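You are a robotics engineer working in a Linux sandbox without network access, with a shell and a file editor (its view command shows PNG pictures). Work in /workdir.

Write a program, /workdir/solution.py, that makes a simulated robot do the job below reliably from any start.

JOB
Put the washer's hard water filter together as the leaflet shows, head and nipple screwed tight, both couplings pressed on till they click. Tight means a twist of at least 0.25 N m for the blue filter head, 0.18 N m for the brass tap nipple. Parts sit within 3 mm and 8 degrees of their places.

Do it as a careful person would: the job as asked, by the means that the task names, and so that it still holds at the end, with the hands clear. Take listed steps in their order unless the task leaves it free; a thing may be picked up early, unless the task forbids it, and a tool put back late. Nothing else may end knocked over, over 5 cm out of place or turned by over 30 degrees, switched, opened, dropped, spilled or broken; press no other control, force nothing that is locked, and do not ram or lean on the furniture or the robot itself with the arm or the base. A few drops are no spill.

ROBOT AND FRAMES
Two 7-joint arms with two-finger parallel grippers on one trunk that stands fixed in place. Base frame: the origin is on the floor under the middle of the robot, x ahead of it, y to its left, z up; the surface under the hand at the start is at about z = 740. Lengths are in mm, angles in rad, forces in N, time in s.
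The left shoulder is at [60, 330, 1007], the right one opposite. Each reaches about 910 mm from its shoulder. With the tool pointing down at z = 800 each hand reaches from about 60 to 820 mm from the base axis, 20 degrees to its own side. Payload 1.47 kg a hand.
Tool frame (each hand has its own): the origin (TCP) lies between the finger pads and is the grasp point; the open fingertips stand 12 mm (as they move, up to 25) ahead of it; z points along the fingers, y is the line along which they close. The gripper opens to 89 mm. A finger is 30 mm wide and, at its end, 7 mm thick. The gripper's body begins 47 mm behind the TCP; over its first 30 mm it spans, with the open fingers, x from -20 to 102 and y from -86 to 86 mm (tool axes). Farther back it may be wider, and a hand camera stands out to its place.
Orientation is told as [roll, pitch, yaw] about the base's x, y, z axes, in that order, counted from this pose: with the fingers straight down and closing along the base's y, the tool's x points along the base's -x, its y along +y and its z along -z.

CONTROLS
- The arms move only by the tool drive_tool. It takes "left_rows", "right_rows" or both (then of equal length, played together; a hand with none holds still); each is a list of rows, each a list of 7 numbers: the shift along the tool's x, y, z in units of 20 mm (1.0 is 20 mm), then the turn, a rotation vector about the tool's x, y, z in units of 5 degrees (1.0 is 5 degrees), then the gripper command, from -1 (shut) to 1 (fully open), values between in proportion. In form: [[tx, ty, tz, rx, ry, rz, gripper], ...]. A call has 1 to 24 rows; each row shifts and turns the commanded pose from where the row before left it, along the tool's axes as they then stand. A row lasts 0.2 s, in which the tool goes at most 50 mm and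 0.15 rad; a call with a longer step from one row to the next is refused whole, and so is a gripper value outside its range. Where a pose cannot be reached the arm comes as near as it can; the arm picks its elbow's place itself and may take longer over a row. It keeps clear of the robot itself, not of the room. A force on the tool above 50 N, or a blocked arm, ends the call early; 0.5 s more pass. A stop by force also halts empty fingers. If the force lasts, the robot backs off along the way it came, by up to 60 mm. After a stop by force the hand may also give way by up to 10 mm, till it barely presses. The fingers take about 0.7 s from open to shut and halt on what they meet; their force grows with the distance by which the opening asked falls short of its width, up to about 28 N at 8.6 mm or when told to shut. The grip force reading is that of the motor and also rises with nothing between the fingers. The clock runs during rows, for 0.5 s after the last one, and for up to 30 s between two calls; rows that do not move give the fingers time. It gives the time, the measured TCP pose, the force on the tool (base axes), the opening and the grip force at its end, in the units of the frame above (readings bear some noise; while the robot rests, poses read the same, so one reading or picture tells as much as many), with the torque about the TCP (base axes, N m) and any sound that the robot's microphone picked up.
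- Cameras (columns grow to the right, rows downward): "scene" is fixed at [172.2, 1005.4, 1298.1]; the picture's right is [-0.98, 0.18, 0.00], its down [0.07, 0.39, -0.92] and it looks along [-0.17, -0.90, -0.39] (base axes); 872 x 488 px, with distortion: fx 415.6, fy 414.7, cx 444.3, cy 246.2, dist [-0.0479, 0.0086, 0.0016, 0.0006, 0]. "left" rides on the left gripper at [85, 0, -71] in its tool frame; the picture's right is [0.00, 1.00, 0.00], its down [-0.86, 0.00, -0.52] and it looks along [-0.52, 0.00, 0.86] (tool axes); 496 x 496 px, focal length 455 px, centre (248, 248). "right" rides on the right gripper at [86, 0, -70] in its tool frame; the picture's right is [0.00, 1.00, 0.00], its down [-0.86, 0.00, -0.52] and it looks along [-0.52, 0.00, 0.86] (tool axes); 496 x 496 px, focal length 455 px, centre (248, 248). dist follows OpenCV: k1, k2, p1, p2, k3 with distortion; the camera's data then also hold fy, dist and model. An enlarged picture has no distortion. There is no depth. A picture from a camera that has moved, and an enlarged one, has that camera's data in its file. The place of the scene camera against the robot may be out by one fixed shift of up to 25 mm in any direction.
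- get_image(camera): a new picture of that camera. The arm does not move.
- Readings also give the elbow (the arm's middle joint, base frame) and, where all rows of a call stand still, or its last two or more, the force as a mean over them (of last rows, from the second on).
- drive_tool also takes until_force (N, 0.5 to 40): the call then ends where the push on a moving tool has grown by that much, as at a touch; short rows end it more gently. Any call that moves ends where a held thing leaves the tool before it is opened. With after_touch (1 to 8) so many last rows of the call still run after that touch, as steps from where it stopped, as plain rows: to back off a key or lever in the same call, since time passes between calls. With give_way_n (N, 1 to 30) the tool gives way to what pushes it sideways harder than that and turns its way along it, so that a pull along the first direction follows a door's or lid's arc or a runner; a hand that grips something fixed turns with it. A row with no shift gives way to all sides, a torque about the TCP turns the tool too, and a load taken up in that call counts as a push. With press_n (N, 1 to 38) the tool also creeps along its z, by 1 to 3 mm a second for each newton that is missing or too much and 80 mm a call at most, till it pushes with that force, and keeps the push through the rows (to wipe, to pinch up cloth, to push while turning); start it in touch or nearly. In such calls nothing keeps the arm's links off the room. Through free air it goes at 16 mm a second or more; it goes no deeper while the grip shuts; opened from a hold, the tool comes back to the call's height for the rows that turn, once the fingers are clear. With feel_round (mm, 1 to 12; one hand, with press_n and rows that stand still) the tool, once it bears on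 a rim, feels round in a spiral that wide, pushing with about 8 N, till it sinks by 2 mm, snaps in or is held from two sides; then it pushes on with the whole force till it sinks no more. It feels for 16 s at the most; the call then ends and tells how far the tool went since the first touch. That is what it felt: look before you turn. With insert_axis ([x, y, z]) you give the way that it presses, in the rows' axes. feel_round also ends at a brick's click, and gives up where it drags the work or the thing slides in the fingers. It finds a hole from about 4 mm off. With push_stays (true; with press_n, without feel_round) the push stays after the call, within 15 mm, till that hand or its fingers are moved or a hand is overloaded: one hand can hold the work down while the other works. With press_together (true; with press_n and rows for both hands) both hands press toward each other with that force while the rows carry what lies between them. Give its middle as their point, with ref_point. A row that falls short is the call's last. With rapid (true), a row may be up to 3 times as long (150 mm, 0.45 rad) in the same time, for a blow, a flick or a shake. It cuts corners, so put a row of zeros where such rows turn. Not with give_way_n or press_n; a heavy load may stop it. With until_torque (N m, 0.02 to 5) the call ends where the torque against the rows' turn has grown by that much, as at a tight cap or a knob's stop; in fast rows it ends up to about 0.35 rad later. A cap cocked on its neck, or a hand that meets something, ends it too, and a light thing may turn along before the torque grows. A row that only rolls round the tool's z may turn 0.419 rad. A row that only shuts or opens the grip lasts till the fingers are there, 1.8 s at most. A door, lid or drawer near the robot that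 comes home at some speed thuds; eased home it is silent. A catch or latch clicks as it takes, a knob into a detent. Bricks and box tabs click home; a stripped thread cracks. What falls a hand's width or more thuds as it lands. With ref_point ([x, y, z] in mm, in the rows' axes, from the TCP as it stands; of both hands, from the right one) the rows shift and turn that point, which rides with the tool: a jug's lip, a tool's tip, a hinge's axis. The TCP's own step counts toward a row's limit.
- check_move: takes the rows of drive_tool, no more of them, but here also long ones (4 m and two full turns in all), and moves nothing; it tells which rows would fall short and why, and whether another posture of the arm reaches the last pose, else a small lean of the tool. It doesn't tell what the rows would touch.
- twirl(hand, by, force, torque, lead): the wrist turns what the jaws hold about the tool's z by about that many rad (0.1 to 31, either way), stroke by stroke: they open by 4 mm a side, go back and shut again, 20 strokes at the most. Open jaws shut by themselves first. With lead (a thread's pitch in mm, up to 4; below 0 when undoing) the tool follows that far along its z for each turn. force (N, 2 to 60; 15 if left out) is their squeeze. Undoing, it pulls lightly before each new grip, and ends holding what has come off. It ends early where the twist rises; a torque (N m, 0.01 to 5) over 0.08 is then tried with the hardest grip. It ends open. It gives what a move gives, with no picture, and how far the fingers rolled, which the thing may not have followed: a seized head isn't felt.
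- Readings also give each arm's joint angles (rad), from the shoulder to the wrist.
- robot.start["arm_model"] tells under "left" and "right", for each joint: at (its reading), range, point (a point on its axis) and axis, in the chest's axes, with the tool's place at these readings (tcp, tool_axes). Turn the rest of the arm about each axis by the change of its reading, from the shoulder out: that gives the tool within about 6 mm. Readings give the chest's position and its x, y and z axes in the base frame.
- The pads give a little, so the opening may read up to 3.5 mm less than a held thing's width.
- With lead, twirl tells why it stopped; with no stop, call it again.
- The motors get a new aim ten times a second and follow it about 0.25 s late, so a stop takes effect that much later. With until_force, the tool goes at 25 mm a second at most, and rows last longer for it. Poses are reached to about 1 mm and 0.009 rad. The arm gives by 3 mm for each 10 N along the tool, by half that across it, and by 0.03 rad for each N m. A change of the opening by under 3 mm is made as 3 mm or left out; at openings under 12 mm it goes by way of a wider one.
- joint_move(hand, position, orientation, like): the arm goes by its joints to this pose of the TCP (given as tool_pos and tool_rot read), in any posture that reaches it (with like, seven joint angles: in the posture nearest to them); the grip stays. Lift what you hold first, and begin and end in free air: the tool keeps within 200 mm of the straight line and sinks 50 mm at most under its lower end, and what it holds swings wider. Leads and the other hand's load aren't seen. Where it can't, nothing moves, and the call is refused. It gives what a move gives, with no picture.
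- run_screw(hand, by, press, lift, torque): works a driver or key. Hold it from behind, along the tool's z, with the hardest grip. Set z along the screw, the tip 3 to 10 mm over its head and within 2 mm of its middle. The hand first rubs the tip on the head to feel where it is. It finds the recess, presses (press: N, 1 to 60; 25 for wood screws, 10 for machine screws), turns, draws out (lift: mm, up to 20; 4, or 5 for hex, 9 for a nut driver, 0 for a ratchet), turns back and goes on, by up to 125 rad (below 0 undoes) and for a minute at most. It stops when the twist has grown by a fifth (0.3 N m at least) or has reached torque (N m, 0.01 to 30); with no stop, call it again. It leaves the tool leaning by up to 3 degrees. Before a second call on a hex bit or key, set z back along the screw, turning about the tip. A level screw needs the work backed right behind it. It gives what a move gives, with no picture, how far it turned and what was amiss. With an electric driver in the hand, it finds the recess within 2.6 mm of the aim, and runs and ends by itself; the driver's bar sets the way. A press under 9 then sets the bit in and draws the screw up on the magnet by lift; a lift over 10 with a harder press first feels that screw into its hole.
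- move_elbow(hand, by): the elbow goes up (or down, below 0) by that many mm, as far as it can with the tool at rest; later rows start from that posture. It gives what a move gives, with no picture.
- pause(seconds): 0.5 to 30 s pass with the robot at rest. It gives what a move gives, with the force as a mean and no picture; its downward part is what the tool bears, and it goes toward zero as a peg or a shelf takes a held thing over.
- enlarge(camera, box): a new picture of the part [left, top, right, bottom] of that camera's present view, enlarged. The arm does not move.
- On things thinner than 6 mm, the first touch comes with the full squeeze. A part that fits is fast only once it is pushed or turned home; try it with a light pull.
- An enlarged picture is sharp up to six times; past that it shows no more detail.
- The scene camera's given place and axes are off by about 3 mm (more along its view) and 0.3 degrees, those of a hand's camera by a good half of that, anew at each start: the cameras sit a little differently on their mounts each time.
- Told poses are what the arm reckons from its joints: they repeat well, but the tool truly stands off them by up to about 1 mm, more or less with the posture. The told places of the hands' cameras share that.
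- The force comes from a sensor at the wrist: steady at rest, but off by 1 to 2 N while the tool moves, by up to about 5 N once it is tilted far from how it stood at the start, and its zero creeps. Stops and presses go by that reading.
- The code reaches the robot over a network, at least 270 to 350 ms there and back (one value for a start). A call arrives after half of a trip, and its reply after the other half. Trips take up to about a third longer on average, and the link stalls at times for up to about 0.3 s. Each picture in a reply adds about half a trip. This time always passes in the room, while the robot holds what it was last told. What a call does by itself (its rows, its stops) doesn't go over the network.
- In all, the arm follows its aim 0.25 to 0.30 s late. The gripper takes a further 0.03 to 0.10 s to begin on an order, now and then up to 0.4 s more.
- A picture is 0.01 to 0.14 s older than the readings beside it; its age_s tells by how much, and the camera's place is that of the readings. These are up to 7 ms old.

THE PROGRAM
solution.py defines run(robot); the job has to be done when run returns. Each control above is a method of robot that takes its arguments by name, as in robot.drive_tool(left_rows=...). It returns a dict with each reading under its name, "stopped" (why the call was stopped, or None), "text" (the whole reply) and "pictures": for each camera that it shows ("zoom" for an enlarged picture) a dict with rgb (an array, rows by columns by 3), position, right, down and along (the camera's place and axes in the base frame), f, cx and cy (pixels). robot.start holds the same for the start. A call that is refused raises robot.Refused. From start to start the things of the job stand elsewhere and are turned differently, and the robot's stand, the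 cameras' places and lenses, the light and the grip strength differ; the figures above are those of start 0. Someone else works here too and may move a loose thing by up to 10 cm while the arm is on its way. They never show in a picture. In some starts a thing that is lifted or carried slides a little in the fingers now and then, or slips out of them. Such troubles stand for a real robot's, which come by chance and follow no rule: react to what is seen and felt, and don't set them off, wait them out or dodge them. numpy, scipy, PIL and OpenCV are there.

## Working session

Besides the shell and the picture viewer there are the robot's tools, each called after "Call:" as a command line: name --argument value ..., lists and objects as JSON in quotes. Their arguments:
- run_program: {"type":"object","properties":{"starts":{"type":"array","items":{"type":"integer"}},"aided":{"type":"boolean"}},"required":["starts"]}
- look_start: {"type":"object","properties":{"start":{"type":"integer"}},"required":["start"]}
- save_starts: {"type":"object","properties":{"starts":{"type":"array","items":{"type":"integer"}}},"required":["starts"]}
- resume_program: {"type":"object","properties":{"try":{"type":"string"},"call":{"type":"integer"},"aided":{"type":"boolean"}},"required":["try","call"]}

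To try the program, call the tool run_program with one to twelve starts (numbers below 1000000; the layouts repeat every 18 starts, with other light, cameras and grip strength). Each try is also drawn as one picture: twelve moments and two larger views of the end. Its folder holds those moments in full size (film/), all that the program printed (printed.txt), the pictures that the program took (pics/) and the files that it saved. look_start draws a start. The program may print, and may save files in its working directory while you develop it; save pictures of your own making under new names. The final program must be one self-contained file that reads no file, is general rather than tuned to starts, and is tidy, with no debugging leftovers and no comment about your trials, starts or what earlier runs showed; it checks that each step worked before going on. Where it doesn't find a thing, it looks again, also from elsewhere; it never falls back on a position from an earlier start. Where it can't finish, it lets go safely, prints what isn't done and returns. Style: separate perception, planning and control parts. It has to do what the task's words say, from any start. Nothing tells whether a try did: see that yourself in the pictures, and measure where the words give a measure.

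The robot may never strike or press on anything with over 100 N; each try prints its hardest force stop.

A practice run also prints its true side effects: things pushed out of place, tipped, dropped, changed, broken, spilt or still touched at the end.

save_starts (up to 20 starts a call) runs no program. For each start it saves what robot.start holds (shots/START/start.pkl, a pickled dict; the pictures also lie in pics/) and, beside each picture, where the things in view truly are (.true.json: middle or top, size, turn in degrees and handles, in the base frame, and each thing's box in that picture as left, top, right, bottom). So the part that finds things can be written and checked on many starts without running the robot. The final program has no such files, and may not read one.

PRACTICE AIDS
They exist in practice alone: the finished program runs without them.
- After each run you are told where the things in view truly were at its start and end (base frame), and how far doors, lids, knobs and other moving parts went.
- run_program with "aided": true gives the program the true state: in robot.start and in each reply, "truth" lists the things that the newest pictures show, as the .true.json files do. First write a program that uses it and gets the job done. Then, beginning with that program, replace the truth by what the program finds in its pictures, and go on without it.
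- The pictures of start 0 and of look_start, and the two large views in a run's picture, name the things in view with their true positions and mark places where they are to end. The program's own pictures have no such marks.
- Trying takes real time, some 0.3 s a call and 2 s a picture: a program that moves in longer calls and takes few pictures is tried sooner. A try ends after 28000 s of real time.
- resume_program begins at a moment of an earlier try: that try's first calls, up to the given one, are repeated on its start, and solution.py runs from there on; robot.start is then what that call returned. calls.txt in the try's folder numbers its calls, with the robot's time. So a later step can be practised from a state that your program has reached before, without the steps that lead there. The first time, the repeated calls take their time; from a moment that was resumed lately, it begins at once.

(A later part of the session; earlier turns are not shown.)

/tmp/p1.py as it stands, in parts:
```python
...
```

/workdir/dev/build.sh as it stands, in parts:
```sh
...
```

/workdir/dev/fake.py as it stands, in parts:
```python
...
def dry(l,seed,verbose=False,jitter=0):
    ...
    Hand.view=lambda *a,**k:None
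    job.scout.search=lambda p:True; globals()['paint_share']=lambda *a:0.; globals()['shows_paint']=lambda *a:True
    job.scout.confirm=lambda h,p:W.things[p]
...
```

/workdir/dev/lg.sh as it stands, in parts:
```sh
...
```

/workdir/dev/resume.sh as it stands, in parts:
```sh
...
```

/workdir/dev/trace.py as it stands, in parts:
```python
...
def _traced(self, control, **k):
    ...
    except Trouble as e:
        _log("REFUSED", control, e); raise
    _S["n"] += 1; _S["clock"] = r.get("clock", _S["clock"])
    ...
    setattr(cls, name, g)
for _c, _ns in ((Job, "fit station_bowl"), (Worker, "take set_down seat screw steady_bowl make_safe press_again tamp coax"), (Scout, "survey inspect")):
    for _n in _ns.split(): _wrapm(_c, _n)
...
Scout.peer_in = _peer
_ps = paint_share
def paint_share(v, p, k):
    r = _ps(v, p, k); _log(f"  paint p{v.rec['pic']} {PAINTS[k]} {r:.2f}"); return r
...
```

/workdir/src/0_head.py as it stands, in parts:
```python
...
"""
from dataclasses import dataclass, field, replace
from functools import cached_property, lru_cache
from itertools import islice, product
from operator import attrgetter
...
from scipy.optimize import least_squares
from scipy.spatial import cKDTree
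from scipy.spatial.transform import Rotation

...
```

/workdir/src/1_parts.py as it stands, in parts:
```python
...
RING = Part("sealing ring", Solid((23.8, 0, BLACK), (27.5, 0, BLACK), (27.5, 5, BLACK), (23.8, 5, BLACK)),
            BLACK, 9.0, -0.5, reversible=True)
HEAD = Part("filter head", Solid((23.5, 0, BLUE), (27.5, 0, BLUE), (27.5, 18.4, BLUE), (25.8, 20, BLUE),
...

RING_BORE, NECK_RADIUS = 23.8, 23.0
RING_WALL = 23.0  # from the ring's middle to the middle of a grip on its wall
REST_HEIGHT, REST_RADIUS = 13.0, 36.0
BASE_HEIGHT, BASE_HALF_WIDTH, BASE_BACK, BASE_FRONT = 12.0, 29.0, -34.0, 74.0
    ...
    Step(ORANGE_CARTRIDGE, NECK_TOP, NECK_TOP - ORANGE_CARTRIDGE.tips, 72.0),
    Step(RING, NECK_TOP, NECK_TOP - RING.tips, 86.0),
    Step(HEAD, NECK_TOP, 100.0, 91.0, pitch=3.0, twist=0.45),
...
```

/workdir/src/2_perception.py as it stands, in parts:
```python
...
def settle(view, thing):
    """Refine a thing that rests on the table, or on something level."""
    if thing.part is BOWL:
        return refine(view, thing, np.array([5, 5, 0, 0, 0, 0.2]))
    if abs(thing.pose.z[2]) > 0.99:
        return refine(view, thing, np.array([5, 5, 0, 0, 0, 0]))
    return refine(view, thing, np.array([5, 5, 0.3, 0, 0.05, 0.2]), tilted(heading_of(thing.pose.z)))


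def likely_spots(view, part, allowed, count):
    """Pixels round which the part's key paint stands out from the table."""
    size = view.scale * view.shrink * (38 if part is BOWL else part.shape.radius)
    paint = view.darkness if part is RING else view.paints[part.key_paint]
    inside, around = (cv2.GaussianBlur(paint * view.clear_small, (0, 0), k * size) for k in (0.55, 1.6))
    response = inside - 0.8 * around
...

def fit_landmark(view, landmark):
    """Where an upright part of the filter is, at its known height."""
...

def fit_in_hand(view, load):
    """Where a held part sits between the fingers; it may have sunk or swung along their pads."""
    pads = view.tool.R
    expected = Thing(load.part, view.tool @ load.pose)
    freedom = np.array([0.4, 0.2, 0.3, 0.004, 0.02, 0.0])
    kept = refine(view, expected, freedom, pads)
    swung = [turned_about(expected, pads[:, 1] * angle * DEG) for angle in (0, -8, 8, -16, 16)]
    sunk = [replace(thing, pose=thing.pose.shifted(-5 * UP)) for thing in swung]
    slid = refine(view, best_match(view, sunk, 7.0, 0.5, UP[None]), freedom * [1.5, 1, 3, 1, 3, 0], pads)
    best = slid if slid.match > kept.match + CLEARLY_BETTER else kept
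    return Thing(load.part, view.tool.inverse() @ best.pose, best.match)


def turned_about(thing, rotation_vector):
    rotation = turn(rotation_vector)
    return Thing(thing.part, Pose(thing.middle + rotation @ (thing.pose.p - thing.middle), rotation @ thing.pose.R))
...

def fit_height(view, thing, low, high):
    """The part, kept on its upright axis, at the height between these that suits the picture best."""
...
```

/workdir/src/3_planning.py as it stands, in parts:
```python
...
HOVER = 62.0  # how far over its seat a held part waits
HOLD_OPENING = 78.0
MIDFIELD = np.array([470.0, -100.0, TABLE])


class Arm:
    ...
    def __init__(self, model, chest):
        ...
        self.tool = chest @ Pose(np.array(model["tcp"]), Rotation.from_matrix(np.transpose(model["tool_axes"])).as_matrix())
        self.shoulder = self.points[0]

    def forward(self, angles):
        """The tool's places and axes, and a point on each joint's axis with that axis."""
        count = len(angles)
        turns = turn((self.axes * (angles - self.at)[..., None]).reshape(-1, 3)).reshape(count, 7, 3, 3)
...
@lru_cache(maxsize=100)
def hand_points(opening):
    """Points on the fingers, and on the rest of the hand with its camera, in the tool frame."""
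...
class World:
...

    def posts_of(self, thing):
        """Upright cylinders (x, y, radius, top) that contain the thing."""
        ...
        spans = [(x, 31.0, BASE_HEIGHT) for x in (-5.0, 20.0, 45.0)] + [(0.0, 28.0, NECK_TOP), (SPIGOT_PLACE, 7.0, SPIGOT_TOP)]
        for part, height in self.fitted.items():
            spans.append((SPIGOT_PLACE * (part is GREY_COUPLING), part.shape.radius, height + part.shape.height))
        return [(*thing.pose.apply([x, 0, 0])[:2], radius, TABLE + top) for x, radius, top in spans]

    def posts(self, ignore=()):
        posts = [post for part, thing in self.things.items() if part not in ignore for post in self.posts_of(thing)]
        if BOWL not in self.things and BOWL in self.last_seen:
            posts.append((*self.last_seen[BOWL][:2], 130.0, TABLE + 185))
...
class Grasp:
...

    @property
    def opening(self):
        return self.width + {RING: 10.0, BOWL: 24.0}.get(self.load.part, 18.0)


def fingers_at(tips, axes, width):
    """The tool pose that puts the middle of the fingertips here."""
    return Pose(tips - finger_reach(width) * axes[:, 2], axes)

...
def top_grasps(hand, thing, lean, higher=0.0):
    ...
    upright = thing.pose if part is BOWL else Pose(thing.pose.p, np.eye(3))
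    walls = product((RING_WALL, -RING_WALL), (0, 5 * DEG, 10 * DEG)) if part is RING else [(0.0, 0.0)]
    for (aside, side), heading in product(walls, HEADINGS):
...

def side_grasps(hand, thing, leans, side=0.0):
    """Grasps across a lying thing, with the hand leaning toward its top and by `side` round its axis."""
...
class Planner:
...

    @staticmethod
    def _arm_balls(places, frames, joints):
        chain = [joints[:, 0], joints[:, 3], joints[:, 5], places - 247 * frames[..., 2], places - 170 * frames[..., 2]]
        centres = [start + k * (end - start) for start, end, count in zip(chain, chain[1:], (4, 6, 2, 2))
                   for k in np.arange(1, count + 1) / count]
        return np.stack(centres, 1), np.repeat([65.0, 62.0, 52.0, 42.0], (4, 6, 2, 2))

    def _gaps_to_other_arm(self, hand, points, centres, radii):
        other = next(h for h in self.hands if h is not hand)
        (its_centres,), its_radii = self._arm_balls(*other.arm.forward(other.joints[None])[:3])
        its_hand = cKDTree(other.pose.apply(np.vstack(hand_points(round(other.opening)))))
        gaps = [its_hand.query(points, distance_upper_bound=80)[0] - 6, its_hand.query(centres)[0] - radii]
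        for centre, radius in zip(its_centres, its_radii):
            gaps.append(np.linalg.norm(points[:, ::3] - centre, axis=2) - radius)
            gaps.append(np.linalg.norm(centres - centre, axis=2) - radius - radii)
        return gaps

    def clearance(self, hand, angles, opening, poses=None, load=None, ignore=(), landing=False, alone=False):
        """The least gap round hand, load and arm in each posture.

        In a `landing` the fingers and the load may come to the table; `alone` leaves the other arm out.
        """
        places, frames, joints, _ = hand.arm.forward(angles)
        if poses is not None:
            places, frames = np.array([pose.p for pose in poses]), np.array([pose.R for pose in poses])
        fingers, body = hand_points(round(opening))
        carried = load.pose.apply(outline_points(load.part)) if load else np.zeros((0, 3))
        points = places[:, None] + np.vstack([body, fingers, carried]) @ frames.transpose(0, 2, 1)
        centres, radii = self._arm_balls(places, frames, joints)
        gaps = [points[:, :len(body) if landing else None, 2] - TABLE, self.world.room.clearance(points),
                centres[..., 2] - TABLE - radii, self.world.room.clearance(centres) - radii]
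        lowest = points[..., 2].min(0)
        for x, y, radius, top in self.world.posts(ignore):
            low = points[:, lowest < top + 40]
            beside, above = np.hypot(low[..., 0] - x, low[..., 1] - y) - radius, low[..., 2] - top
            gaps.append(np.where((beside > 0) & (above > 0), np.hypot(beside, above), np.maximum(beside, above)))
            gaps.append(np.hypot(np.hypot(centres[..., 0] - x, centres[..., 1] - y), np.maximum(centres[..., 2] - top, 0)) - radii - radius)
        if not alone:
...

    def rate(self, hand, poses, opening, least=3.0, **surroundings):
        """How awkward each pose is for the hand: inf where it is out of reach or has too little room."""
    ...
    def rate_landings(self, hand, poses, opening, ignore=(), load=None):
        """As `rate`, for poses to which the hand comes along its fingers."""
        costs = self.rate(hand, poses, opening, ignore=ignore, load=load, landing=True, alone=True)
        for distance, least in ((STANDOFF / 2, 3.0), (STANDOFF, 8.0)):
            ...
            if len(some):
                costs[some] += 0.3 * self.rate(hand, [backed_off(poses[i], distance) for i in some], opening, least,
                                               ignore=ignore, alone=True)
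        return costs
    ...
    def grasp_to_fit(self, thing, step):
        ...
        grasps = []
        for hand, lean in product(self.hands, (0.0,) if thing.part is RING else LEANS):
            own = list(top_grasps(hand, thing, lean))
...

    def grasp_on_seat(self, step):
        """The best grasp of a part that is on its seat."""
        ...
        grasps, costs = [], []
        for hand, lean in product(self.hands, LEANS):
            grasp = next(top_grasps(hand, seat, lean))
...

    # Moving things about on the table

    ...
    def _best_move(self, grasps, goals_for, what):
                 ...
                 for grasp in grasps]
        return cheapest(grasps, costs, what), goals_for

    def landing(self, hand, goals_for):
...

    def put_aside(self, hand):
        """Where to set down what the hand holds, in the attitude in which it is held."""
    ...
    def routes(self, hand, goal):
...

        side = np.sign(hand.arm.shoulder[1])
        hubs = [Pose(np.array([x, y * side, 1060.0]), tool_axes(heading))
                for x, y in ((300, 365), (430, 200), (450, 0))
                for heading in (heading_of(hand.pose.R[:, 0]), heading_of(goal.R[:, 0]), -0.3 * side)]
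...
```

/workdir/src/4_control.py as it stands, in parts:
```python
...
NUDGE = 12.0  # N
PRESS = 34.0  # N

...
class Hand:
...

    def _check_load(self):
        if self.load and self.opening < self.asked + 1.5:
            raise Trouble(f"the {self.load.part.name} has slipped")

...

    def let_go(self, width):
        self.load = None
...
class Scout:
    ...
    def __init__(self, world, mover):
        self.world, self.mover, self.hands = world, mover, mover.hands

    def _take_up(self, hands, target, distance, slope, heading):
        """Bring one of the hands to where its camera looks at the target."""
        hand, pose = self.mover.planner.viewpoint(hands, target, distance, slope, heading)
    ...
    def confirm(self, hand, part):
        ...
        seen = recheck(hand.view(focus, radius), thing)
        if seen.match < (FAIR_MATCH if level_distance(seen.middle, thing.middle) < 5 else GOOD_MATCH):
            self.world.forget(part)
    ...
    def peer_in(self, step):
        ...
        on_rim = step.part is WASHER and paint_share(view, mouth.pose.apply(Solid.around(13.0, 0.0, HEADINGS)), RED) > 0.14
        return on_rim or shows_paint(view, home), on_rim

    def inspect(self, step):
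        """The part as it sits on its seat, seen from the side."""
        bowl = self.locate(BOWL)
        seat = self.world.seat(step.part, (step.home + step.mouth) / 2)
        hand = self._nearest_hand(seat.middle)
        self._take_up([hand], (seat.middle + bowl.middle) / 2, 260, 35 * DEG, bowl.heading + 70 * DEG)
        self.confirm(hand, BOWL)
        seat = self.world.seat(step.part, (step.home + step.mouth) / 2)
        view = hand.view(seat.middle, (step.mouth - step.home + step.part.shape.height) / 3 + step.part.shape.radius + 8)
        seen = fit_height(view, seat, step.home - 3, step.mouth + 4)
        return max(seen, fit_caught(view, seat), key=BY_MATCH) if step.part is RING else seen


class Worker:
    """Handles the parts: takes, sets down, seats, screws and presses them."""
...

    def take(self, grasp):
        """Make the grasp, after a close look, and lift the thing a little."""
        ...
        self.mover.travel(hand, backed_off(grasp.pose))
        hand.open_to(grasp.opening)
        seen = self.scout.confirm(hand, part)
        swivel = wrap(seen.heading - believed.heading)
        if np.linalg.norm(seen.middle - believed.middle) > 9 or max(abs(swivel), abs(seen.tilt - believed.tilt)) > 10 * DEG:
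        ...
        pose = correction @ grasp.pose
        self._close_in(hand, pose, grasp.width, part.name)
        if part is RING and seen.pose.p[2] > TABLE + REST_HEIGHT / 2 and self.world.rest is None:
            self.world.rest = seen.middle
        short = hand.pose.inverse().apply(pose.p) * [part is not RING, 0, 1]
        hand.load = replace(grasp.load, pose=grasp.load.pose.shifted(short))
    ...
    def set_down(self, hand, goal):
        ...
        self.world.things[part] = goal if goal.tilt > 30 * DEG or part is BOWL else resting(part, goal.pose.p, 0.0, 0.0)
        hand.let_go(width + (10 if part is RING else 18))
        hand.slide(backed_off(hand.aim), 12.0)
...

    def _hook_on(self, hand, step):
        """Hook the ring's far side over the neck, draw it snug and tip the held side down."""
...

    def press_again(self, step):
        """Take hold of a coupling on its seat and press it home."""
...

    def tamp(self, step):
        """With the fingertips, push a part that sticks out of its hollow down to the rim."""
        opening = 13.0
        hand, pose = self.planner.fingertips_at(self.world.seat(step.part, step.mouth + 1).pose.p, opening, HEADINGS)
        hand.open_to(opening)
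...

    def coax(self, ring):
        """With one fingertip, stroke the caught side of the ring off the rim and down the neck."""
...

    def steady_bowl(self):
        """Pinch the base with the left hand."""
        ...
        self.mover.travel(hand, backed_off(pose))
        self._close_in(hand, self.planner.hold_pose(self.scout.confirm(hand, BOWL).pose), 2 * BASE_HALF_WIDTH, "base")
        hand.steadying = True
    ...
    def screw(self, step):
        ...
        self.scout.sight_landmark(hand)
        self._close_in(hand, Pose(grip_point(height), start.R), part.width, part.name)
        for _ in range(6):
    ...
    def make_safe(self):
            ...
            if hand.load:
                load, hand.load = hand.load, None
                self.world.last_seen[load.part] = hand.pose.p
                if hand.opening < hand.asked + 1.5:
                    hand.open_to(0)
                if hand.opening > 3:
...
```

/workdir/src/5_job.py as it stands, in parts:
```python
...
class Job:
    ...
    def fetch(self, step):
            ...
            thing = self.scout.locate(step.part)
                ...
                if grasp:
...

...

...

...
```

```bash
cd /workdir && cat > /tmp/p4.py <<'E'
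exec(open('/tmp/p1.py').read())
def cut(f,a,b,new):
    s=open(f).read(); i=s.index(a); j=s.index(b,i); open(f,'w').write(s[:i]+new+s[j:])
# perception
cut(V,'def fit_in_hand(view','def paint_share(','''def fit_in_hand(view, load):
    """Where a held part sits between the fingers: a little aside, or sunk along their pads."""
    expected = Thing(load.part, view.tool @ load.pose)
    sight, across = unit(expected.middle - view.eye), view.tool.R[:, 1]
    axes = np.column_stack([unit(np.cross(across, sight)), across, sight])
    sunk = best_match(view, [replace(expected, pose=expected.pose.shifted(-4 * UP))], 9.0, 0.5, UP[None])
    kept, sunk = (refine(view, guess, np.array([1.0, 0.2, 2.0, 0.0, 0.01, 0.0]), axes) for guess in (expected, sunk))
    best = sunk if sunk.match > kept.match + CLEARLY_BETTER else kept
    aside, down = (np.linalg.solve(np.column_stack([way, across, sight]), best.middle - expected.middle)[0] * way
                   for way in (unit(np.cross(across, UP)), UP))
    shift = aside if np.linalg.norm(aside) < 1.8 else down
    return Thing(load.part, view.tool.inverse() @ expected.pose.shifted(shift), best.match)


''')
sub(V,'''def fit_height(view''','''def shows_ribs(view, strainer):
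    """Whether light and dark alternate round the strainer's disc."""
    pixels = np.round(view.project(strainer.pose.apply(Solid.around(15.0, 2.8, np.arange(0, 360, 4) * DEG)))).astype(int)
    tones = view.tone[..., 1][tuple(np.clip(pixels, 0, len(view.tone) - 1).T[::-1])]
    return np.median(np.abs(np.diff(tones))) > 0.4


def fit_height(view''')
cut(V,'''    if thing.part is BOWL:
        turned =''','def fit_landmark(','''    if thing.part is BOWL:
        turned = [Thing(BOWL, thing.pose.rolled(angle * DEG)) for angle in (0, -6, 6)]
        as_before = refine(view, thing, np.array([1.0, 1.0, 0, 0, 0, 0.02]))
        afresh, margin = settle(view, best_match(view, turned, 9.0, 1.0)), 0.04
    else:
        as_before = settle(view, best_match(view, [thing], 9.0, 1.0))
        afresh = detect_at(view, thing.part, view.project(thing.middle))
        margin = CLEARLY_BETTER if abs(afresh.tilt - as_before.tilt) > 45 * DEG else 0.02
    return afresh if afresh.match > as_before.match + margin else as_before


''')
# parts
sub(P,"BLACK, 9.0, -0.5, reversible=True","BLACK, 55.0, 0.5, reversible=True")
cut(P,"RING_BORE, NECK_RADIUS","REST_HEIGHT,","")
sub(P,"Step(RING, NECK_TOP, NECK_TOP - RING.tips, 86.0)","Step(RING, NECK_TOP, 88.0, 86.0)")
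# planning
sub(L,'''self.width + {RING: 10.0, BOWL: 24.0}.get(self.load.part, 18.0)''','''self.width + (24.0 if self.load.part is BOWL else 18.0)''')
cut(L,"    walls = product(","def side_grasps(",'''    for heading in HEADINGS:
        tips = upright.p + UP * (part.tips + higher + 9 * abs(np.sin(lean)))
        pose = fingers_at(tips, tool_axes(heading, lean), part.width)
        load = Thing(part, pose.inverse() @ upright)
        swing = abs(load.pose.R[0, 0]) if part is BOWL else 0.0
        yield Grasp(hand, pose, load, part.width, 0.45 * abs(lean) / DEG + swing)


''')
cut(L,"    @staticmethod\n    def _arm_balls","    def rate(self","""    @staticmethod
    def _balls(places, frames, joints):
        \"\"\"Centres and radii of balls that contain an arm; the last three contain its hand.\"\"\"
        chain = [joints[:, 0], joints[:, 3], joints[:, 5], places - 247 * frames[..., 2], places - 170 * frames[..., 2]]
        centres = [start + k * (end - start) for start, end, count in zip(chain, chain[1:], (4, 6, 2, 2))
                   for k in np.arange(1, count + 1) / count]
        centres += [places + frames @ point for point in ([0, 0, -100], [0, 0, -30], [85, 0, -85])]
        return np.stack(centres, 1), np.repeat([65.0, 62.0, 52.0, 42.0, 62.0, 35.0], (4, 6, 2, 2, 2, 1))

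    def clearance(self, hand, angles, opening, poses=None, load=None, ignore=(), landing=False):
        \"\"\"The least gap round hand, load and arm in each posture.

        Goal `poses` count on the other arm being parked. In a `landing` fingers and load may come to the table.
        \"\"\"
        other = next(h for h in self.hands if h is not hand)
        places, frames, joints, _ = hand.arm.forward(angles)
        if poses is not None:
            places, frames = np.array([pose.p for pose in poses]), np.array([pose.R for pose in poses])
        fingers, body = hand_points(round(opening))
        carried = load.pose.apply(outline_points(load.part)) if load else np.zeros((0, 3))
        points = places[:, None] + np.vstack([body, fingers, carried]) @ frames.transpose(0, 2, 1)
        centres, radii = self._balls(places, frames, joints)
        its_centres, its_radii = self._balls(*other.arm.forward(other.joints[None] if poses is None else other.arm.parked)[:3])
        between = np.linalg.norm(centres[:, :, None] - its_centres, axis=3) - radii[:, None] - its_radii
        centres, radii = centres[:, :-3], radii[:-3]
        gaps = [points[:, :len(body) if landing else None, 2] - TABLE, self.world.room.clearance(points),
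                centres[..., 2] - TABLE - radii, self.world.room.clearance(centres) - radii, between.min(2) - ARMS_APART]
        lowest = points[..., 2].min(0)
        for x, y, radius, top in self.world.posts(ignore):
            low = points[:, lowest < top + 40]
            beside, above = np.hypot(low[..., 0] - x, low[..., 1] - y) - radius, low[..., 2] - top
            gaps.append(np.where((beside > 0) & (above > 0), np.hypot(beside, above), np.maximum(beside, above)))
            beside, above = np.hypot(centres[..., 0] - x, centres[..., 1] - y), np.maximum(centres[..., 2] - top, 0)
            gaps.append(np.hypot(beside, above) - radii - radius)
        return np.min([gap.min(1, initial=np.inf) for gap in gaps], 0)

""")
sub(L,"HOLD_OPENING = 78.0\n","HOLD_OPENING = 78.0\nARMS_APART = 20.0\n")
sub(L,", alone=True","",0)
sub(L,'''                costs[some] += 0.3 * self.rate(hand, [backed_off(poses[i], distance) for i in some], opening, least,
                                               ignore=ignore)''','''                standoffs = [backed_off(poses[i], distance) for i in some]
                costs[some] += 0.3 * self.rate(hand, standoffs, opening, least, ignore=ignore)''')
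sub(L,'''        self.shoulder = self.points[0]
''','''        self.shoulder = self.points[0]
        place, heading = ((260, 530, 1080), -50) if self.shoulder[1] > 0 else ((280, -365, 1080), 80)
        self.parking = Pose(np.array(place, float), tool_axes(heading * DEG))
        self.parked = self.solve([self.parking])[0]
''')
sub(H,"from scipy.spatial import cKDTree\n","")
sub(L,'''        return cheapest(grasps, costs, what), goals_for
''','''        return cheapest([replace(grasp, cost=cost) for grasp, cost in zip(grasps, costs)], costs, what), goals_for
''')
sub(L,'''    def put_aside(self, hand):''','''    def prepare(self, thing):
        """How to make a thing fit to be taken: stand it up if it lies and that is easy enough, else shift it."""
        moves, costs = [], []
        for plan, detour in ((self.stand_up, 0.0), (self.shift, 14.0))[thing.tilt < 30 * DEG:]:
            if min(costs, default=np.inf) > detour:
                with suppress(NoWay):
                    moves.append(plan(thing))
                    costs.append(moves[-1][0].cost + detour)
        return cheapest(moves, costs, f"handle the {thing.part.name}")

    def put_aside(self, hand):''')
sub(H,"from dataclasses import","from contextlib import suppress\nfrom dataclasses import")
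cut(J,"            if thing.tilt < 30 * DEG:\n                grasp =",'        raise Trouble(f"the {step.part.name} does not stay','''            grasp = self.planner.grasp_to_fit(thing, step) if thing.tilt < 30 * DEG else None
            if grasp:
                self.scout.calibrate(grasp.hand)
                self.worker.take(grasp)
                return grasp.hand
            self.worker.move(*self.planner.prepare(thing))
''')
# control
sub(C,'''        side = np.sign(hand.arm.shoulder[1])
        self._go(hand, Pose(np.array([280.0, 365.0 * side, 1080.0]), tool_axes(-side * 80 * DEG)))
''','''        self._go(hand, hand.arm.parking)
''')
sub(C,'''    def _check_load(self):
        if self.load and self.opening < self.asked + 1.5:
            raise''','''    @property
    def slack(self):
        """Whether the fingers have closed in where they held something; the ring is too soft to tell."""
        return self.load.part is not RING and self.opening < self.asked + 1.5

    def _check_load(self):
        if self.load and self.slack:
            raise''')
sub(C,'''    def let_go(self, width):''','''    def pinch(self, width):
        """Close so lightly on something this wide that it keeps its shape."""
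        self.open_to(width + 5)
        self.open_to(width - 1.4 + self.asked - self.opening)

    def let_go(self, width):''')
sub(C,"if seen.match < (FAIR_MATCH if level","if seen.match < (0.28 if level")
sub(C,'''        return on_rim or shows_paint(view, home), on_rim''','''        return on_rim or (shows_ribs if step.part is STRAINER else shows_paint)(view, home), on_rim''')
cut(C,"    def inspect(self, step):","class Worker:",'''    def inspect(self, step):
        """The part as it sits on its seat, seen from the side; each look is from another side than the last."""
        bowl = self.locate(BOWL)
        seat = self.world.seat(step.part, (step.home + step.mouth) / 2)
        hand = self._nearest_hand(seat.middle)
        self._take_up([hand], (seat.middle + bowl.middle) / 2, 260, 35 * DEG, bowl.heading + next(self.sides))
        if level_distance(self.confirm(hand, BOWL).pose.p, bowl.pose.p) > 6 or step.part is not GREY_COUPLING:
            seat = self.world.seat(step.part, (step.home + step.mouth) / 2)
        view = hand.view(seat.middle, (step.mouth - step.home + step.part.shape.height) / 3 + step.part.shape.radius + 8)
        seen = fit_height(view, seat, step.home - 3, step.mouth + 4)
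        return max(seen, fit_caught(view, seat), key=BY_MATCH) if step.part is RING else seen


''')
sub(C,'''        self.world, self.mover, self.hands = world, mover, mover.hands

    def _take_up''','''        self.world, self.mover, self.hands = world, mover, mover.hands
        self.sides = cycle((70 * DEG, 100 * DEG, 50 * DEG))

    def _take_up''')
sub(H,"import islice, product","import cycle, islice, product")
cut(C,"    @staticmethod\n    def _close_in","    def take(self",'''    @staticmethod
    def _close_in(hand, pose, width, part):
        """From the standoff, come in along the fingers and grip."""
        hand.slide(backed_off(pose, STANDOFF - 15))
        if hand.feel(pose, 5.0, 5.0) and np.linalg.norm(hand.pose.p - pose.p) > 2:
            raise Trouble(f"the fingers met something on their way to the {part.name}")
        if part is RING:
            hand.pinch(width)
        elif not hand.close_on(width):
            raise Trouble(f"the fingers missed the {part.name}")

''')
sub(C,"grasp.width, part.name)","grasp.width, part)"); sub(C,"part.width, part.name)","part.width, part)"); sub(C,'2 * BASE_HALF_WIDTH, "base")','2 * BASE_HALF_WIDTH, BOWL)')
sub(C,"* [part is not RING, 0, 1]","* [1, 0, 1]")
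sub(C,"hand.let_go(width + (10 if part is RING else 18))","hand.let_go(width + 18)")
cut(C,"    def _hook_on(","    def tamp(",'''    def _slip_on(self, hand, step):
        """Lower the ring onto the neck, in small circles till it is past the rim."""
        mouth = self._line_up(hand, step)
        if not hand.trim(mouth.shifted(4 * UP)):
            raise Trouble("the sealing ring met something over the neck")
        top = hand.aim.shifted(-4 * UP)
        circles = [top.shifted(1.3 * min(k / 4, 1) * level(k * np.pi / 5) - UP * (0.5 + 0.25 * k)) for k in range(22)]
        hand.follow(hand.line(hand.aim, top, 2.0) + circles, until_force=NUDGE)
        hand.feel(top.shifted(-UP * (step.mouth - step.lodged)), 99.0, 6.0)

    def _press_home(self, hand, step):
        """Press the held coupling down till it clicks; the arm gives, so it aims below the seat."""
        goal = hand.aim.shifted(-UP * (hand.load_height - step.home + 17))
        for _ in range(3):
            replies = hand.follow(hand.line(hand.aim, goal, 1.2), until_force=PRESS)
            if any(sound in reply["text"] for reply in replies for sound in ("click", "snap")):
                self.world.fast.add(step.part)
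            if step.part in self.world.fast or not replies[-1]["stopped"]:
                break
        hand.slide(hand.pose)

    @staticmethod
    def _leave(hand):
        hand.let_go(hand.opening + 12)
        hand.slide(backed_off(hand.aim), 12.0)

    def seat(self, hand, step):
        """Put the held part on its seat, press it home if it is a coupling, and let go."""
        if step.part is RING:
            self._slip_on(hand, step)
        else:
            self._lower_in(hand, step)
        if step.clicks:
            self._press_home(hand, step)
        elif step.drops_in:
            hand.slide(hand.pose.shifted(0.4 * UP))
        self.world.fitted[step.part] = step.lodged if step.pitch else step.home
        self._leave(hand)

    def _take_on_seat(self, grasp):
        hand = grasp.hand
        hand.open_to(grasp.opening)
        self.mover.travel(hand, backed_off(grasp.pose))
        self._close_in(hand, grasp.pose, grasp.width, grasp.load.part)
        hand.load = grasp.load
        return hand

    def press_again(self, step):
        """Take hold of a coupling on its seat and press it home."""
        hand = self._take_on_seat(self.planner.grasp_on_seat(step))
        self._press_home(hand, step)
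        self._leave(hand)

    def take_off(self, step, seen):
        """Lift a part that sits askew off its seat and set it down on the table."""
        hand = self._take_on_seat(self.planner.grasp_on_seat(step, seen))
        del self.world.fitted[step.part]
        hand.slide(hand.aim.shifted(UP * 45), 5.0)
        self.set_down(hand, self.planner.put_aside(hand))

''')
sub(C,"PRESS = 34.0","PRESS = 38.0")
cut(C,"    def coax(","    def steady_bowl(","")
sub(C,'''                load, hand.load = hand.load, None
                self.world.last_seen[load.part] = hand.pose.p
                if hand.opening < hand.asked + 1.5:
''','''                load, slack, hand.load = hand.load, hand.slack, None
                self.world.last_seen[load.part] = hand.pose.p
                if slack:
''')
cut(L,"    def grasp_on_seat(","    # Moving things about",'''    def grasp_on_seat(self, step, seen):
        """The best grasp of a part on its seat; one that tilts is taken at the ends of its level diameter."""
        upright = Thing(step.part, Pose(seen.pose.p, np.eye(3)))
        grasps, costs = [], []
        for hand, lean in product(self.hands, LEANS if step.clicks else (0.0,)):
            own = list(top_grasps(hand, upright, lean))
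            ignore = [step.part] if step.part is GREY_COUPLING else [BOWL]
            ratings = self.rate_landings(hand, [grasp.pose for grasp in own], own[0].opening - 6, ignore)
            grasps += own
            costs += [grasp.cost + rating + 100 * abs(grasp.pose.R[:, 1] @ seen.pose.z) for grasp, rating in zip(own, ratings)]
        return cheapest(grasps, costs, f"take hold of the {step.part.name}")

    def fingertips_at(self, tips, opening):
        """A hand and its pose, pointing down, with the middle of its fingertips here."""
        poses = [fingers_at(tips, tool_axes(heading), opening) for heading in HEADINGS]
        costs = [self.rate_landings(hand, poses, opening, [BOWL]) for hand in self.hands]
        return cheapest(list(product(self.hands, poses)), np.concatenate(costs), "reach the top of the filter")

''')
sub(C,"opening, HEADINGS)","opening)")
sub(C,"hand.open_to(grasp.opening)\n        self.mover.travel(hand, backed_off(grasp.pose))\n        self._close_in","hand.open_to(grasp.opening - 6)\n        self.mover.travel(hand, backed_off(grasp.pose))\n        self._close_in")
sub(C,'''    def press_again(self, step):''','''    def press_again(self, step, seen):''')
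sub(C,"self.planner.grasp_on_seat(step))","self.planner.grasp_on_seat(step, seen))")
sub(L,'''        if BOWL not in self.things and BOWL in self.last_seen:''','''        if BOWL not in self.things and BOWL in self.last_seen:''')
sub(L,'''    def posts_of(self, thing):''','''    def posts_of(self, thing, ignore=()):''')
sub(L,'''        for part, height in self.fitted.items():
            spans.append((SPIGOT_PLACE * (part is GREY_COUPLING), part.shape.radius, height + part.shape.height))
''','''        spans += [(SPIGOT_PLACE * (part is GREY_COUPLING), part.shape.radius, height + part.shape.height)
                  for part, height in self.fitted.items() if part not in ignore]
''')
sub(L,"for post in self.posts_of(thing)]","for post in self.posts_of(thing, ignore)]")
cut(J,"    def work_home(self, step):","    def fit(self, step):",'''    def work_home(self, step):
        """Screw or press a part on its seat till it is fast and is seen to be home."""
        part = step.part
        for turns in range(4):
            seen = self.scout.inspect(step)
            if seen.match < FAIR_MATCH:
                self.missing(part)
            height = self.world.fitted[part] = max(seen.pose.p[2] - TABLE, step.home)
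            if height < step.home + 3 + step.clicks and seen.tilt < 8 * DEG and (part is RING or part in self.world.fast):
                return
            if part is RING or (step.pitch and turns and height > step.lodged - 2):
                self.worker.take_off(step, seen)
                raise Trouble(f"the {part.name} sat askew")
            if step.pitch:
                self.station_bowl()
                self.worker.screw(step)
            else:
                self.worker.press_again(step, seen)
        raise Trouble(f"the {part.name} does not go home")

''')
sub(C,"        del self.world.fitted[step.part]\n","        del self.world.fitted[step.part]\n        self.world.fast.discard(step.part)\n")
T='/workdir/dev/trace.py'
sub(T,"tamp coax","tamp take_off")
sub(T,'''_log("REFUSED", control, e); raise''','''_log("REFUSED", control, k.get("hand"), np.array(k.get("position", 0)), np.array(k.get("orientation", 0)) / DEG, np.array(k.get("like", 0)), str(e)[24:]); raise''')
sub(T,'''_ps = paint_share''','''_sr = shows_ribs
def shows_ribs(view, strainer):
    pixels = np.round(view.project(strainer.pose.apply(Solid.around(15.0, 2.8, np.arange(0, 360, 4) * DEG)))).astype(int)
    _log(f"  ribs p{view.rec['pic']} {np.median(np.abs(np.diff(view.tone[..., 1][tuple(np.clip(pixels, 0, len(view.tone) - 1).T[::-1])]))):.2f}"); return _sr(view, strainer)
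_ps = paint_share''')
sub('/workdir/dev/fake.py',"globals()['shows_paint']=","globals()['shows_paint']=globals()['shows_ribs']=")
E
python3 /tmp/p4.py && dev/build.sh 4 && python3 dev/fake.py "range(18)" 2 2>&1 | cut -c1-230
cat > /tmp/e3.py <<'E'
exec(open('/workdir/dev/show.py').read().split("if __name__")[0])
np.set_printoptions(precision=1)
def ribs(view,strainer):
    pixels = np.round(view.project(strainer.pose.apply(Solid.around(15.0, 2.8, np.arange(0, 360, 4) * DEG)))).astype(int)
    return np.median(np.abs(np.diff(view.tone[..., 1][tuple(np.clip(pixels, 0, len(view.tone) - 1).T[::-1])])))
for run in sorted(glob.glob('/workdir/runs/022_*')):
    F=picfiles(run); o=[]
    for r in fits(run):
        if r['fn']=='fit_height' and r['thing'][0] in('steel strainer',):
            t=unflat(r['thing']); v=review(run,r,F); o.append(f"present? {ribs(v,Thing(STRAINER,Pose(at_height(t.pose.p,752),np.eye(3)))):.2f}")
    for r in [r for r in fits(run) if r['fn']=='recheck' and r['thing'][0]=='filter bowl'][:3]:
            t=unflat(r['out']); v=review(run,r,F); o.append(f"absent {ribs(v,Thing(STRAINER,Pose(at_height(t.pose.p,752),np.eye(3)))):.2f}")
    print(run[-1],o)
E
python3 /tmp/e3.py
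```

```text
2200 solution.py
0 OK  9s jm89 st[500.  40.]75 bowl:r0/5 stee:l0/0 whit:r0/4 gree:l6/6 oran:r0/2 seal:l0/0 head:r0/0 scre:r0/1 tap:r20/9 tap:r30/3 tap:l0/0 yell:r35/6 yell:r0/2 grey:r30/4 grey:r12/14 
1 OK  12s jm85 st[440. -40.]75 bowl:l0/3 stee:r0/0 whit:l0/2 gree:r6/5 oran:r0/0 seal:l0/0 head:l0/1 scre:l0/0 tap:l30/3 tap:l0/1 yell:r20/6 yell:r50/5 yell:r0/2 grey:r30/5 grey:r12/11 
2 OK  12s jm81 st[440. 120.]75 bowl:r0/5 stee:r0/1 whit:r0/1 gree:r0/1 oran:l0/0 seal:l0/0 head:r0/0 scre:l0/0 tap:l35/3 tap:l0/0 yell:r30/3 yell:r30/4 yell:l0/0 grey:r30/3 grey:l12/13 
3 OK  11s jm90 st[ 460. -180.]55 bowl:r0/8 stee:r0/2 whit:r0/0 gree:r0/0 oran:l0/2 seal:r0/0 head:l0/2 scre:r6/6 tap:r0/7 tap:r30/3 tap:r0/0 yell:r30/4 yell:r30/4 yell:r0/0 grey:r45/5 grey:r12/11 
4 OK  11s jm76 st[540.  60.]75 bowl:r0/7 stee:r0/0 whit:r0/2 gree:r0/0 oran:r0/3 seal:r0/1 head:r0/3 scre:r0/0 tap:r60/10 tap:r0/0 yell:l25/7 yell:l0/0 grey:r30/4 grey:l18/18 
5 OK  8s jm84 st[520.  20.]75 bowl:r0/7 stee:l0/0 whit:l0/2 gree:l0/1 oran:l0/0 seal:r20/11 seal:r0/1 head:r0/1 scre:r0/3 tap:l55/6 tap:l0/0 yell:r35/4 yell:r0/0 grey:r35/3 grey:r12/14 
6 OK  8s jm86 st[480.  40.]75 bowl:r0/5 stee:l0/1 whit:r0/0 gree:l0/1 oran:l0/0 seal:l10/5 seal:l0/0 head:r0/0 scre:l0/1 tap:l30/5 tap:l0/0 yell:r30/4 yell:r0/0 grey:r30/3 grey:r12/13 
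7 OK  8s jm87 st[440. -60.]75 bowl:r0/5 stee:l0/1 whit:l0/0 gree:r0/1 oran:r0/0 seal:l10/7 seal:r0/1 head:l0/0 scre:l0/4 tap:l45/7 tap:r0/0 yell:r25/6 yell:r0/1 grey:r30/4 grey:r12/11 
8 OK  7s jm86 st[ 500. -120.]75 bowl:l0/5 stee:l0/0 whit:r0/0 gree:r0/2 oran:r0/0 seal:l0/0 head:r0/0 scre:r0/2 tap:r10/5 tap:r30/3 tap:r0/0 yell:r35/8 yell:r0/0 grey:r30/5 grey:r12/11 
9 OK  14s jm85 st[380. 180.]75 bowl:r0/8 stee:r0/2 whit:l0/1 gree:r0/3 oran:l0/0 seal:l0/0 head:r0/0 scre:r0/1 tap:l25/5 tap:l0/1 yell:r35/5 yell:l0/0 grey:r30/3 grey:l12/13 
10 OK  14s jm91 st[ 440. -160.]75 bowl:l0/9 stee:r0/0 whit:l0/1 gree:l0/2 oran:l0/0 seal:r0/0 head:r0/0 scre:r0/0 tap:l55/11 tap:r0/0 yell:r20/3 yell:r30/4 yell:r0/0 grey:r50/4 grey:r12/11 
11 OK  14s jm81 st[440.  40.]75 bowl:r0/7 stee:l12/9 whit:r0/1 gree:l0/1 oran:l0/0 seal:l0/0 head:r0/2 scre:r12/7 tap:r25/8 tap:r0/3 yell:l55/5 yell:l0/0 grey:r20/10 grey:r30/4 grey:r12/12 
12 OK  10s jm81 st[440. 140.]75 bowl:r0/6 stee:l0/0 whit:r0/0 gree:l0/1 oran:r0/1 seal:l0/0 head:r0/3 scre:r6/5 tap:r20/5 tap:r50/3 tap:r0/2 yell:r35/4 yell:r0/2 grey:l30/4 grey:l12/12 
13 OK  8s jm89 st[420. 100.]75 bowl:r0/5 stee:l0/0 whit:r0/1 gree:r0/4 oran:l6/6 seal:l0/0 head:l0/1 scre:r0/1 tap:r20/6 tap:r30/3 tap:l0/0 yell:r30/3 yell:r30/4 yell:l0/0 grey:r30/3 grey:r12/13 
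14 OK  9s jm87 st[440.  80.]75 bowl:l0/4 stee:r0/4 whit:l0/2 gree:l0/1 oran:l0/0 seal:l0/1 head:r0/1 scre:r0/1 tap:l30/3 tap:l0/0 yell:r30/9 yell:r30/3 yell:l0/0 grey:l30/4 grey:l12/13 
15 OK  8s jm93 st[460.  80.]75 bowl:r0/5 stee:l0/1 whit:l0/1 gree:l0/2 oran:r0/1 seal:l0/1 head:l0/1 scre:r6/8 tap:r0/8 tap:r30/3 tap:l0/0 yell:r20/3 yell:r30/3 yell:l0/0 grey:r25/11 grey:r12/15 
16 OK  8s jm88 st[340. 180.]75 bowl:r0/8 stee:l0/2 whit:r0/1 gree:l0/3 oran:l0/1 seal:r0/0 head:l0/2 scre:r12/6 tap:r30/7 tap:r35/3 tap:l0/0 yell:r30/3 yell:r35/4 yell:l0/0 grey:l35/4 grey:l18/14 
17 OK  13s jm84 st[460. -40.]75 bowl:l0/3 stee:l0/2 whit:r0/0 gree:r0/0 oran:r0/1 seal:l0/0 head:r12/7 scre:r0/1 tap:l55/12 tap:r10/4 tap:r45/4 tap:r0/2 yell:r35/4 yell:r0/2 grey:l30/4 grey:r12/11 
   Trying again: no clear way for the left hand. | The filter is put together. | 
0 ['present? 0.40', 'absent 0.07', 'absent 0.07', 'absent 0.10']
1 ['present? 0.44', 'absent 0.06', 'absent 0.10', 'absent 0.12']
3 ['present? 0.54', 'absent 0.12', 'absent 0.13', 'absent 0.16']
5 ['present? 0.62', 'absent 0.13', 'absent 0.13', 'absent 0.13']
7 ['present? 0.19', 'absent 0.09', 'absent 0.13', 'absent 0.10']
8 ['present? 0.29', 'absent 0.14', 'absent 0.10', 'absent 0.13']
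```

```bash
cd /workdir && cat > /tmp/p5.py <<'E'
exec(open('/tmp/p1.py').read())
sub(V,"np.diff(tones))) > 0.4","np.diff(tones))) > 0.22")
sub(L,'''    for heading in HEADINGS:
        tips = upright.p + UP * (part.tips + higher + 9 * abs(np.sin(lean)))
        pose = fingers_at(tips, tool_axes(heading, lean), part.width)
''','''    rise, aside = (6.0, 9.0 * np.sign(lean)) if part is RING else (9.0, 0.0)  # the flat ring goes by the pads' low corner
    for heading in HEADINGS:
        axes = tool_axes(heading, lean)
        tips = upright.p + UP * (part.tips + higher + rise * abs(np.sin(lean))) - aside * axes[:, 0]
        pose = fingers_at(tips, axes, part.width)
''')
sub(L,"product(self.hands, (0.0,) if thing.part is RING else LEANS)","product(self.hands, LEANS)")
E
python3 /tmp/p5.py; python3 dev/fake.py "(5,6,7)" 2 2>&1 | cut -c1-130; cat > /tmp/x1.py <<'E'
def _EXP(job):
    for h in job.planner.hands:
        place, heading = ((260, 530, 1080), -50) if h.side=="left" else ((280, -365, 1080), 80)
        h.arm.parking = Pose(np.array(place, float), tool_axes(heading * DEG)); h.arm.parked = h.arm.solve([h.arm.parking])[0]
    job.scout.sides=cycle((70 * DEG, 100 * DEG, 50 * DEG))
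    step=LEAFLET[4]
    for k,off in enumerate(([0,0],[1.5,0],[0,1.5],[-1.2,-1.2],[0,3.5])):
        lu=Worker._line_up
        def line_up(self,hand,step,lu=lu):
            m=lu(self,hand,step); return m.shifted(m.R[:,:2]@np.array(off,float))
        Worker._line_up=line_up
        _log("OFFSET",off)
        job.worker.seat(job.fetch(step),step); Worker._line_up=lu
        seen=job.scout.inspect(step)
        if seen.match<FAIR_MATCH: del job.world.fitted[RING]; continue
        if seen.tilt<8*DEG: seen=replace(seen,pose=seen.pose.shifted(UP*.5))
        job.worker.take_off(step,seen)
E
dev/resume.sh 024_start32 141 3 /tmp/x1.py
```

```text
5 OK  14s jm81 st[520.  20.]75 bowl:r0/7 stee:l0/0 whit:l0/2 gree:l0/1 oran:l0/0 seal:r18/10 head:r0/1 scre:r0/3 tap:l55/6 tap:l0/
6 OK  14s jm83 st[480.  40.]75 bowl:r0/5 stee:l0/1 whit:r0/0 gree:l0/1 oran:l0/0 seal:l6/6 head:r0/0 scre:l0/1 tap:l30/5 tap:l0/0 
7 OK  14s jm84 st[440. -60.]75 bowl:r0/5 stee:l0/1 whit:l0/0 gree:r0/1 oran:r0/0 seal:l12/7 head:l0/0 scre:l0/4 tap:l45/7 tap:r0/0
115482 solution.py
```

Call:
resume_program --try "024_start32" --call 141 --aided true

```text
start 32: the program ran to its end; ended at 293 s after 11 calls; force stops 0; side effects: none; picture: runs/026_start32/film.png
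truly, at the start (base frame, mm): clear filter bowl middle [363.0, -96.0, 791.0], turned -15.0 degrees; steel strainer middle [439.0, -242.0, 746.0], turned -74.0 degrees; white pleated cartridge middle [355.0, -5.0, 758.0], turned 7.0 degrees; green divider middle [508.0, -163.0, 746.0], turned -20.0 degrees; orange descaler cartridge middle [482.0, -54.0, 753.0], turned -169.0 degrees; black sealing ring middle [630.0, 86.0, 755.0], turned -117.0 degrees; red screen washer middle [582.0, -204.0, 747.0], turned -148.0 degrees; blue filter head middle [627.0, -280.0, 755.0], turned -86.0 degrees; brass tap nipple middle [608.0, -106.0, 754.0], turned -15.0 degrees; yellow hose coupling middle [335.0, -396.0, 752.0], turned -118.0 degrees; grey hose coupling middle [370.0, -199.0, 752.0], turned 150.0 degrees; wooden ring rest middle [630.0, 86.0, 746.0], turned -117.0 degrees
truly, at the end (base frame, mm): clear filter bowl middle [448.0, 100.0, 791.0], turned 75.0 degrees; steel strainer middle [443.0, 81.0, 758.0], turned -73.0 degrees; white pleated cartridge middle [443.0, 80.0, 782.0], turned 3.0 degrees; green divider middle [443.0, 80.0, 806.0], turned -12.0 degrees; orange descaler cartridge middle [443.0, 80.0, 825.0], turned -170.0 degrees; blue filter head middle [627.0, -280.0, 755.0], turned -86.0 degrees; brass tap nipple middle [608.0, -106.0, 754.0], turned -15.0 degrees; yellow hose coupling middle [335.0, -396.0, 752.0], turned -118.0 degrees; grey hose coupling middle [370.0, -199.0, 752.0], turned 150.0 degrees; leaflet middle [811.0, -72.0, 873.0], turned -94.0 degrees; white guide roller middle [590.0, 420.0, 748.0], turned -90.0 degrees
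 "solution.py", line 2216, in _EXP
    job.worker.seat(job.fetch(step),step); Worker._line_up=lu
    ~~~~~~~~~~~~~~~^^^^^^^^^^^^^^^^^^^^^^
  File "solution.py", line 2172, in g
    return f(self, *a)
  File "solution.py", line 2141, in g
    try: return f(self, *a)
                ~^^^^^^^^^^
  File "solution.py", line 1830, in seat
    self._slip_on(hand, step)
    ~~~~~~~~~~~~~^^^^^^^^^^^^
  File "solution.py", line 1803, in _slip_on
    mouth = self._line_up(hand, step)
  File "solution.py", line 2213, in line_up
    m=lu(self,hand,step); return m.shifted(m.R[:,:2]@np.array(off,float))
  File "solution.py", line 1782, in _line_up
    self.scout.sight_load(hand)
    ~~~~~~~~~~~~~~~~~~~~~^^^^^^
  File "solution.py", line 1665, in sight_load
    raise Trouble(f"the {held.part.name} does not show clearly in the hand")
<run_path>.Trouble: the sealing ring does not show clearly in the hand
```

```bash
cd /workdir && ls && ls runs | tail -20 && dev/lg.sh 026_start32 141 170
```

```text
bak
dev
pics
runs
shots
solution.py
src
start0
019_start3
020_start3
021_start3
022_start0
022_start1
022_start3
022_start5
022_start7
022_start8
023_start1
024_start31
024_start32
024_start33
024_start34
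024_start35
024_start36
024_start37
024_start38
025_start32
026_start32
141 OFFSET [0, 0]
141 TAKE left sealing ring cost 0.1
142 L rows1 g73 [444.5, 75.4, 935.1] h-75 l3 F [0.4, -0.1, 0.1] o 72.8 
143 L joint [628.7, 89.3, 850.1] h-0 l0 dq0.01 F [0.1, -0.1, 0.3] o 72.8 
144 recheck p1 sealing ring m0.77 at [629.3 87.3 755.5] tilt 0.0 h0 err [-0.7 1.3 0.5] true tilt 0
145 L rows1 g73 [629.7, 87.0, 836.3] h-0 l0 F [0.1, -0.2, 0.2] o 72.8 
146 L rows10 g73 f5 [629.4, 87.5, 775.2] h-0 l0 F [0.1, 0.0, 0.3] o 72.8 
147 L rows1 g60 [629.4, 87.6, 775.3] h-0 l0 F [0.1, -0.2, 0.3] o 60.0 
148 L rows1 g54 [629.4, 87.6, 775.3] h-0 l0 F [0.1, 0.0, 0.2] o 54.4 
149 L rows3 g54 [629.4, 87.3, 803.4] h-0 l0 F [0.0, 0.0, -0.2] o 54.1 
149 SEAT left sealing ring
150 L joint [441.1, 81.8, 926.2] h-0 l0 dq0.07 F [0.2, 0.0, 0.0] o 54.1 
151 fit_landmark p2 rod m0.86 at [441.4 81.5 840.3] tilt 0.0 h75 err [-1.4 0.8 0. ] true tilt 0 yaw 75.0
152 fit_in_hand p3 sealing ring m0.17 at [440.2 84.3 906.4] tilt 0.3 h-0 err [-189.8 -3.7 151.4] true tilt 0
152 TROUBLE Trouble the sealing ring does not show clearly in the hand
152 CRASH Traceback (most recent call last):
152 END 4 cpu 2
```

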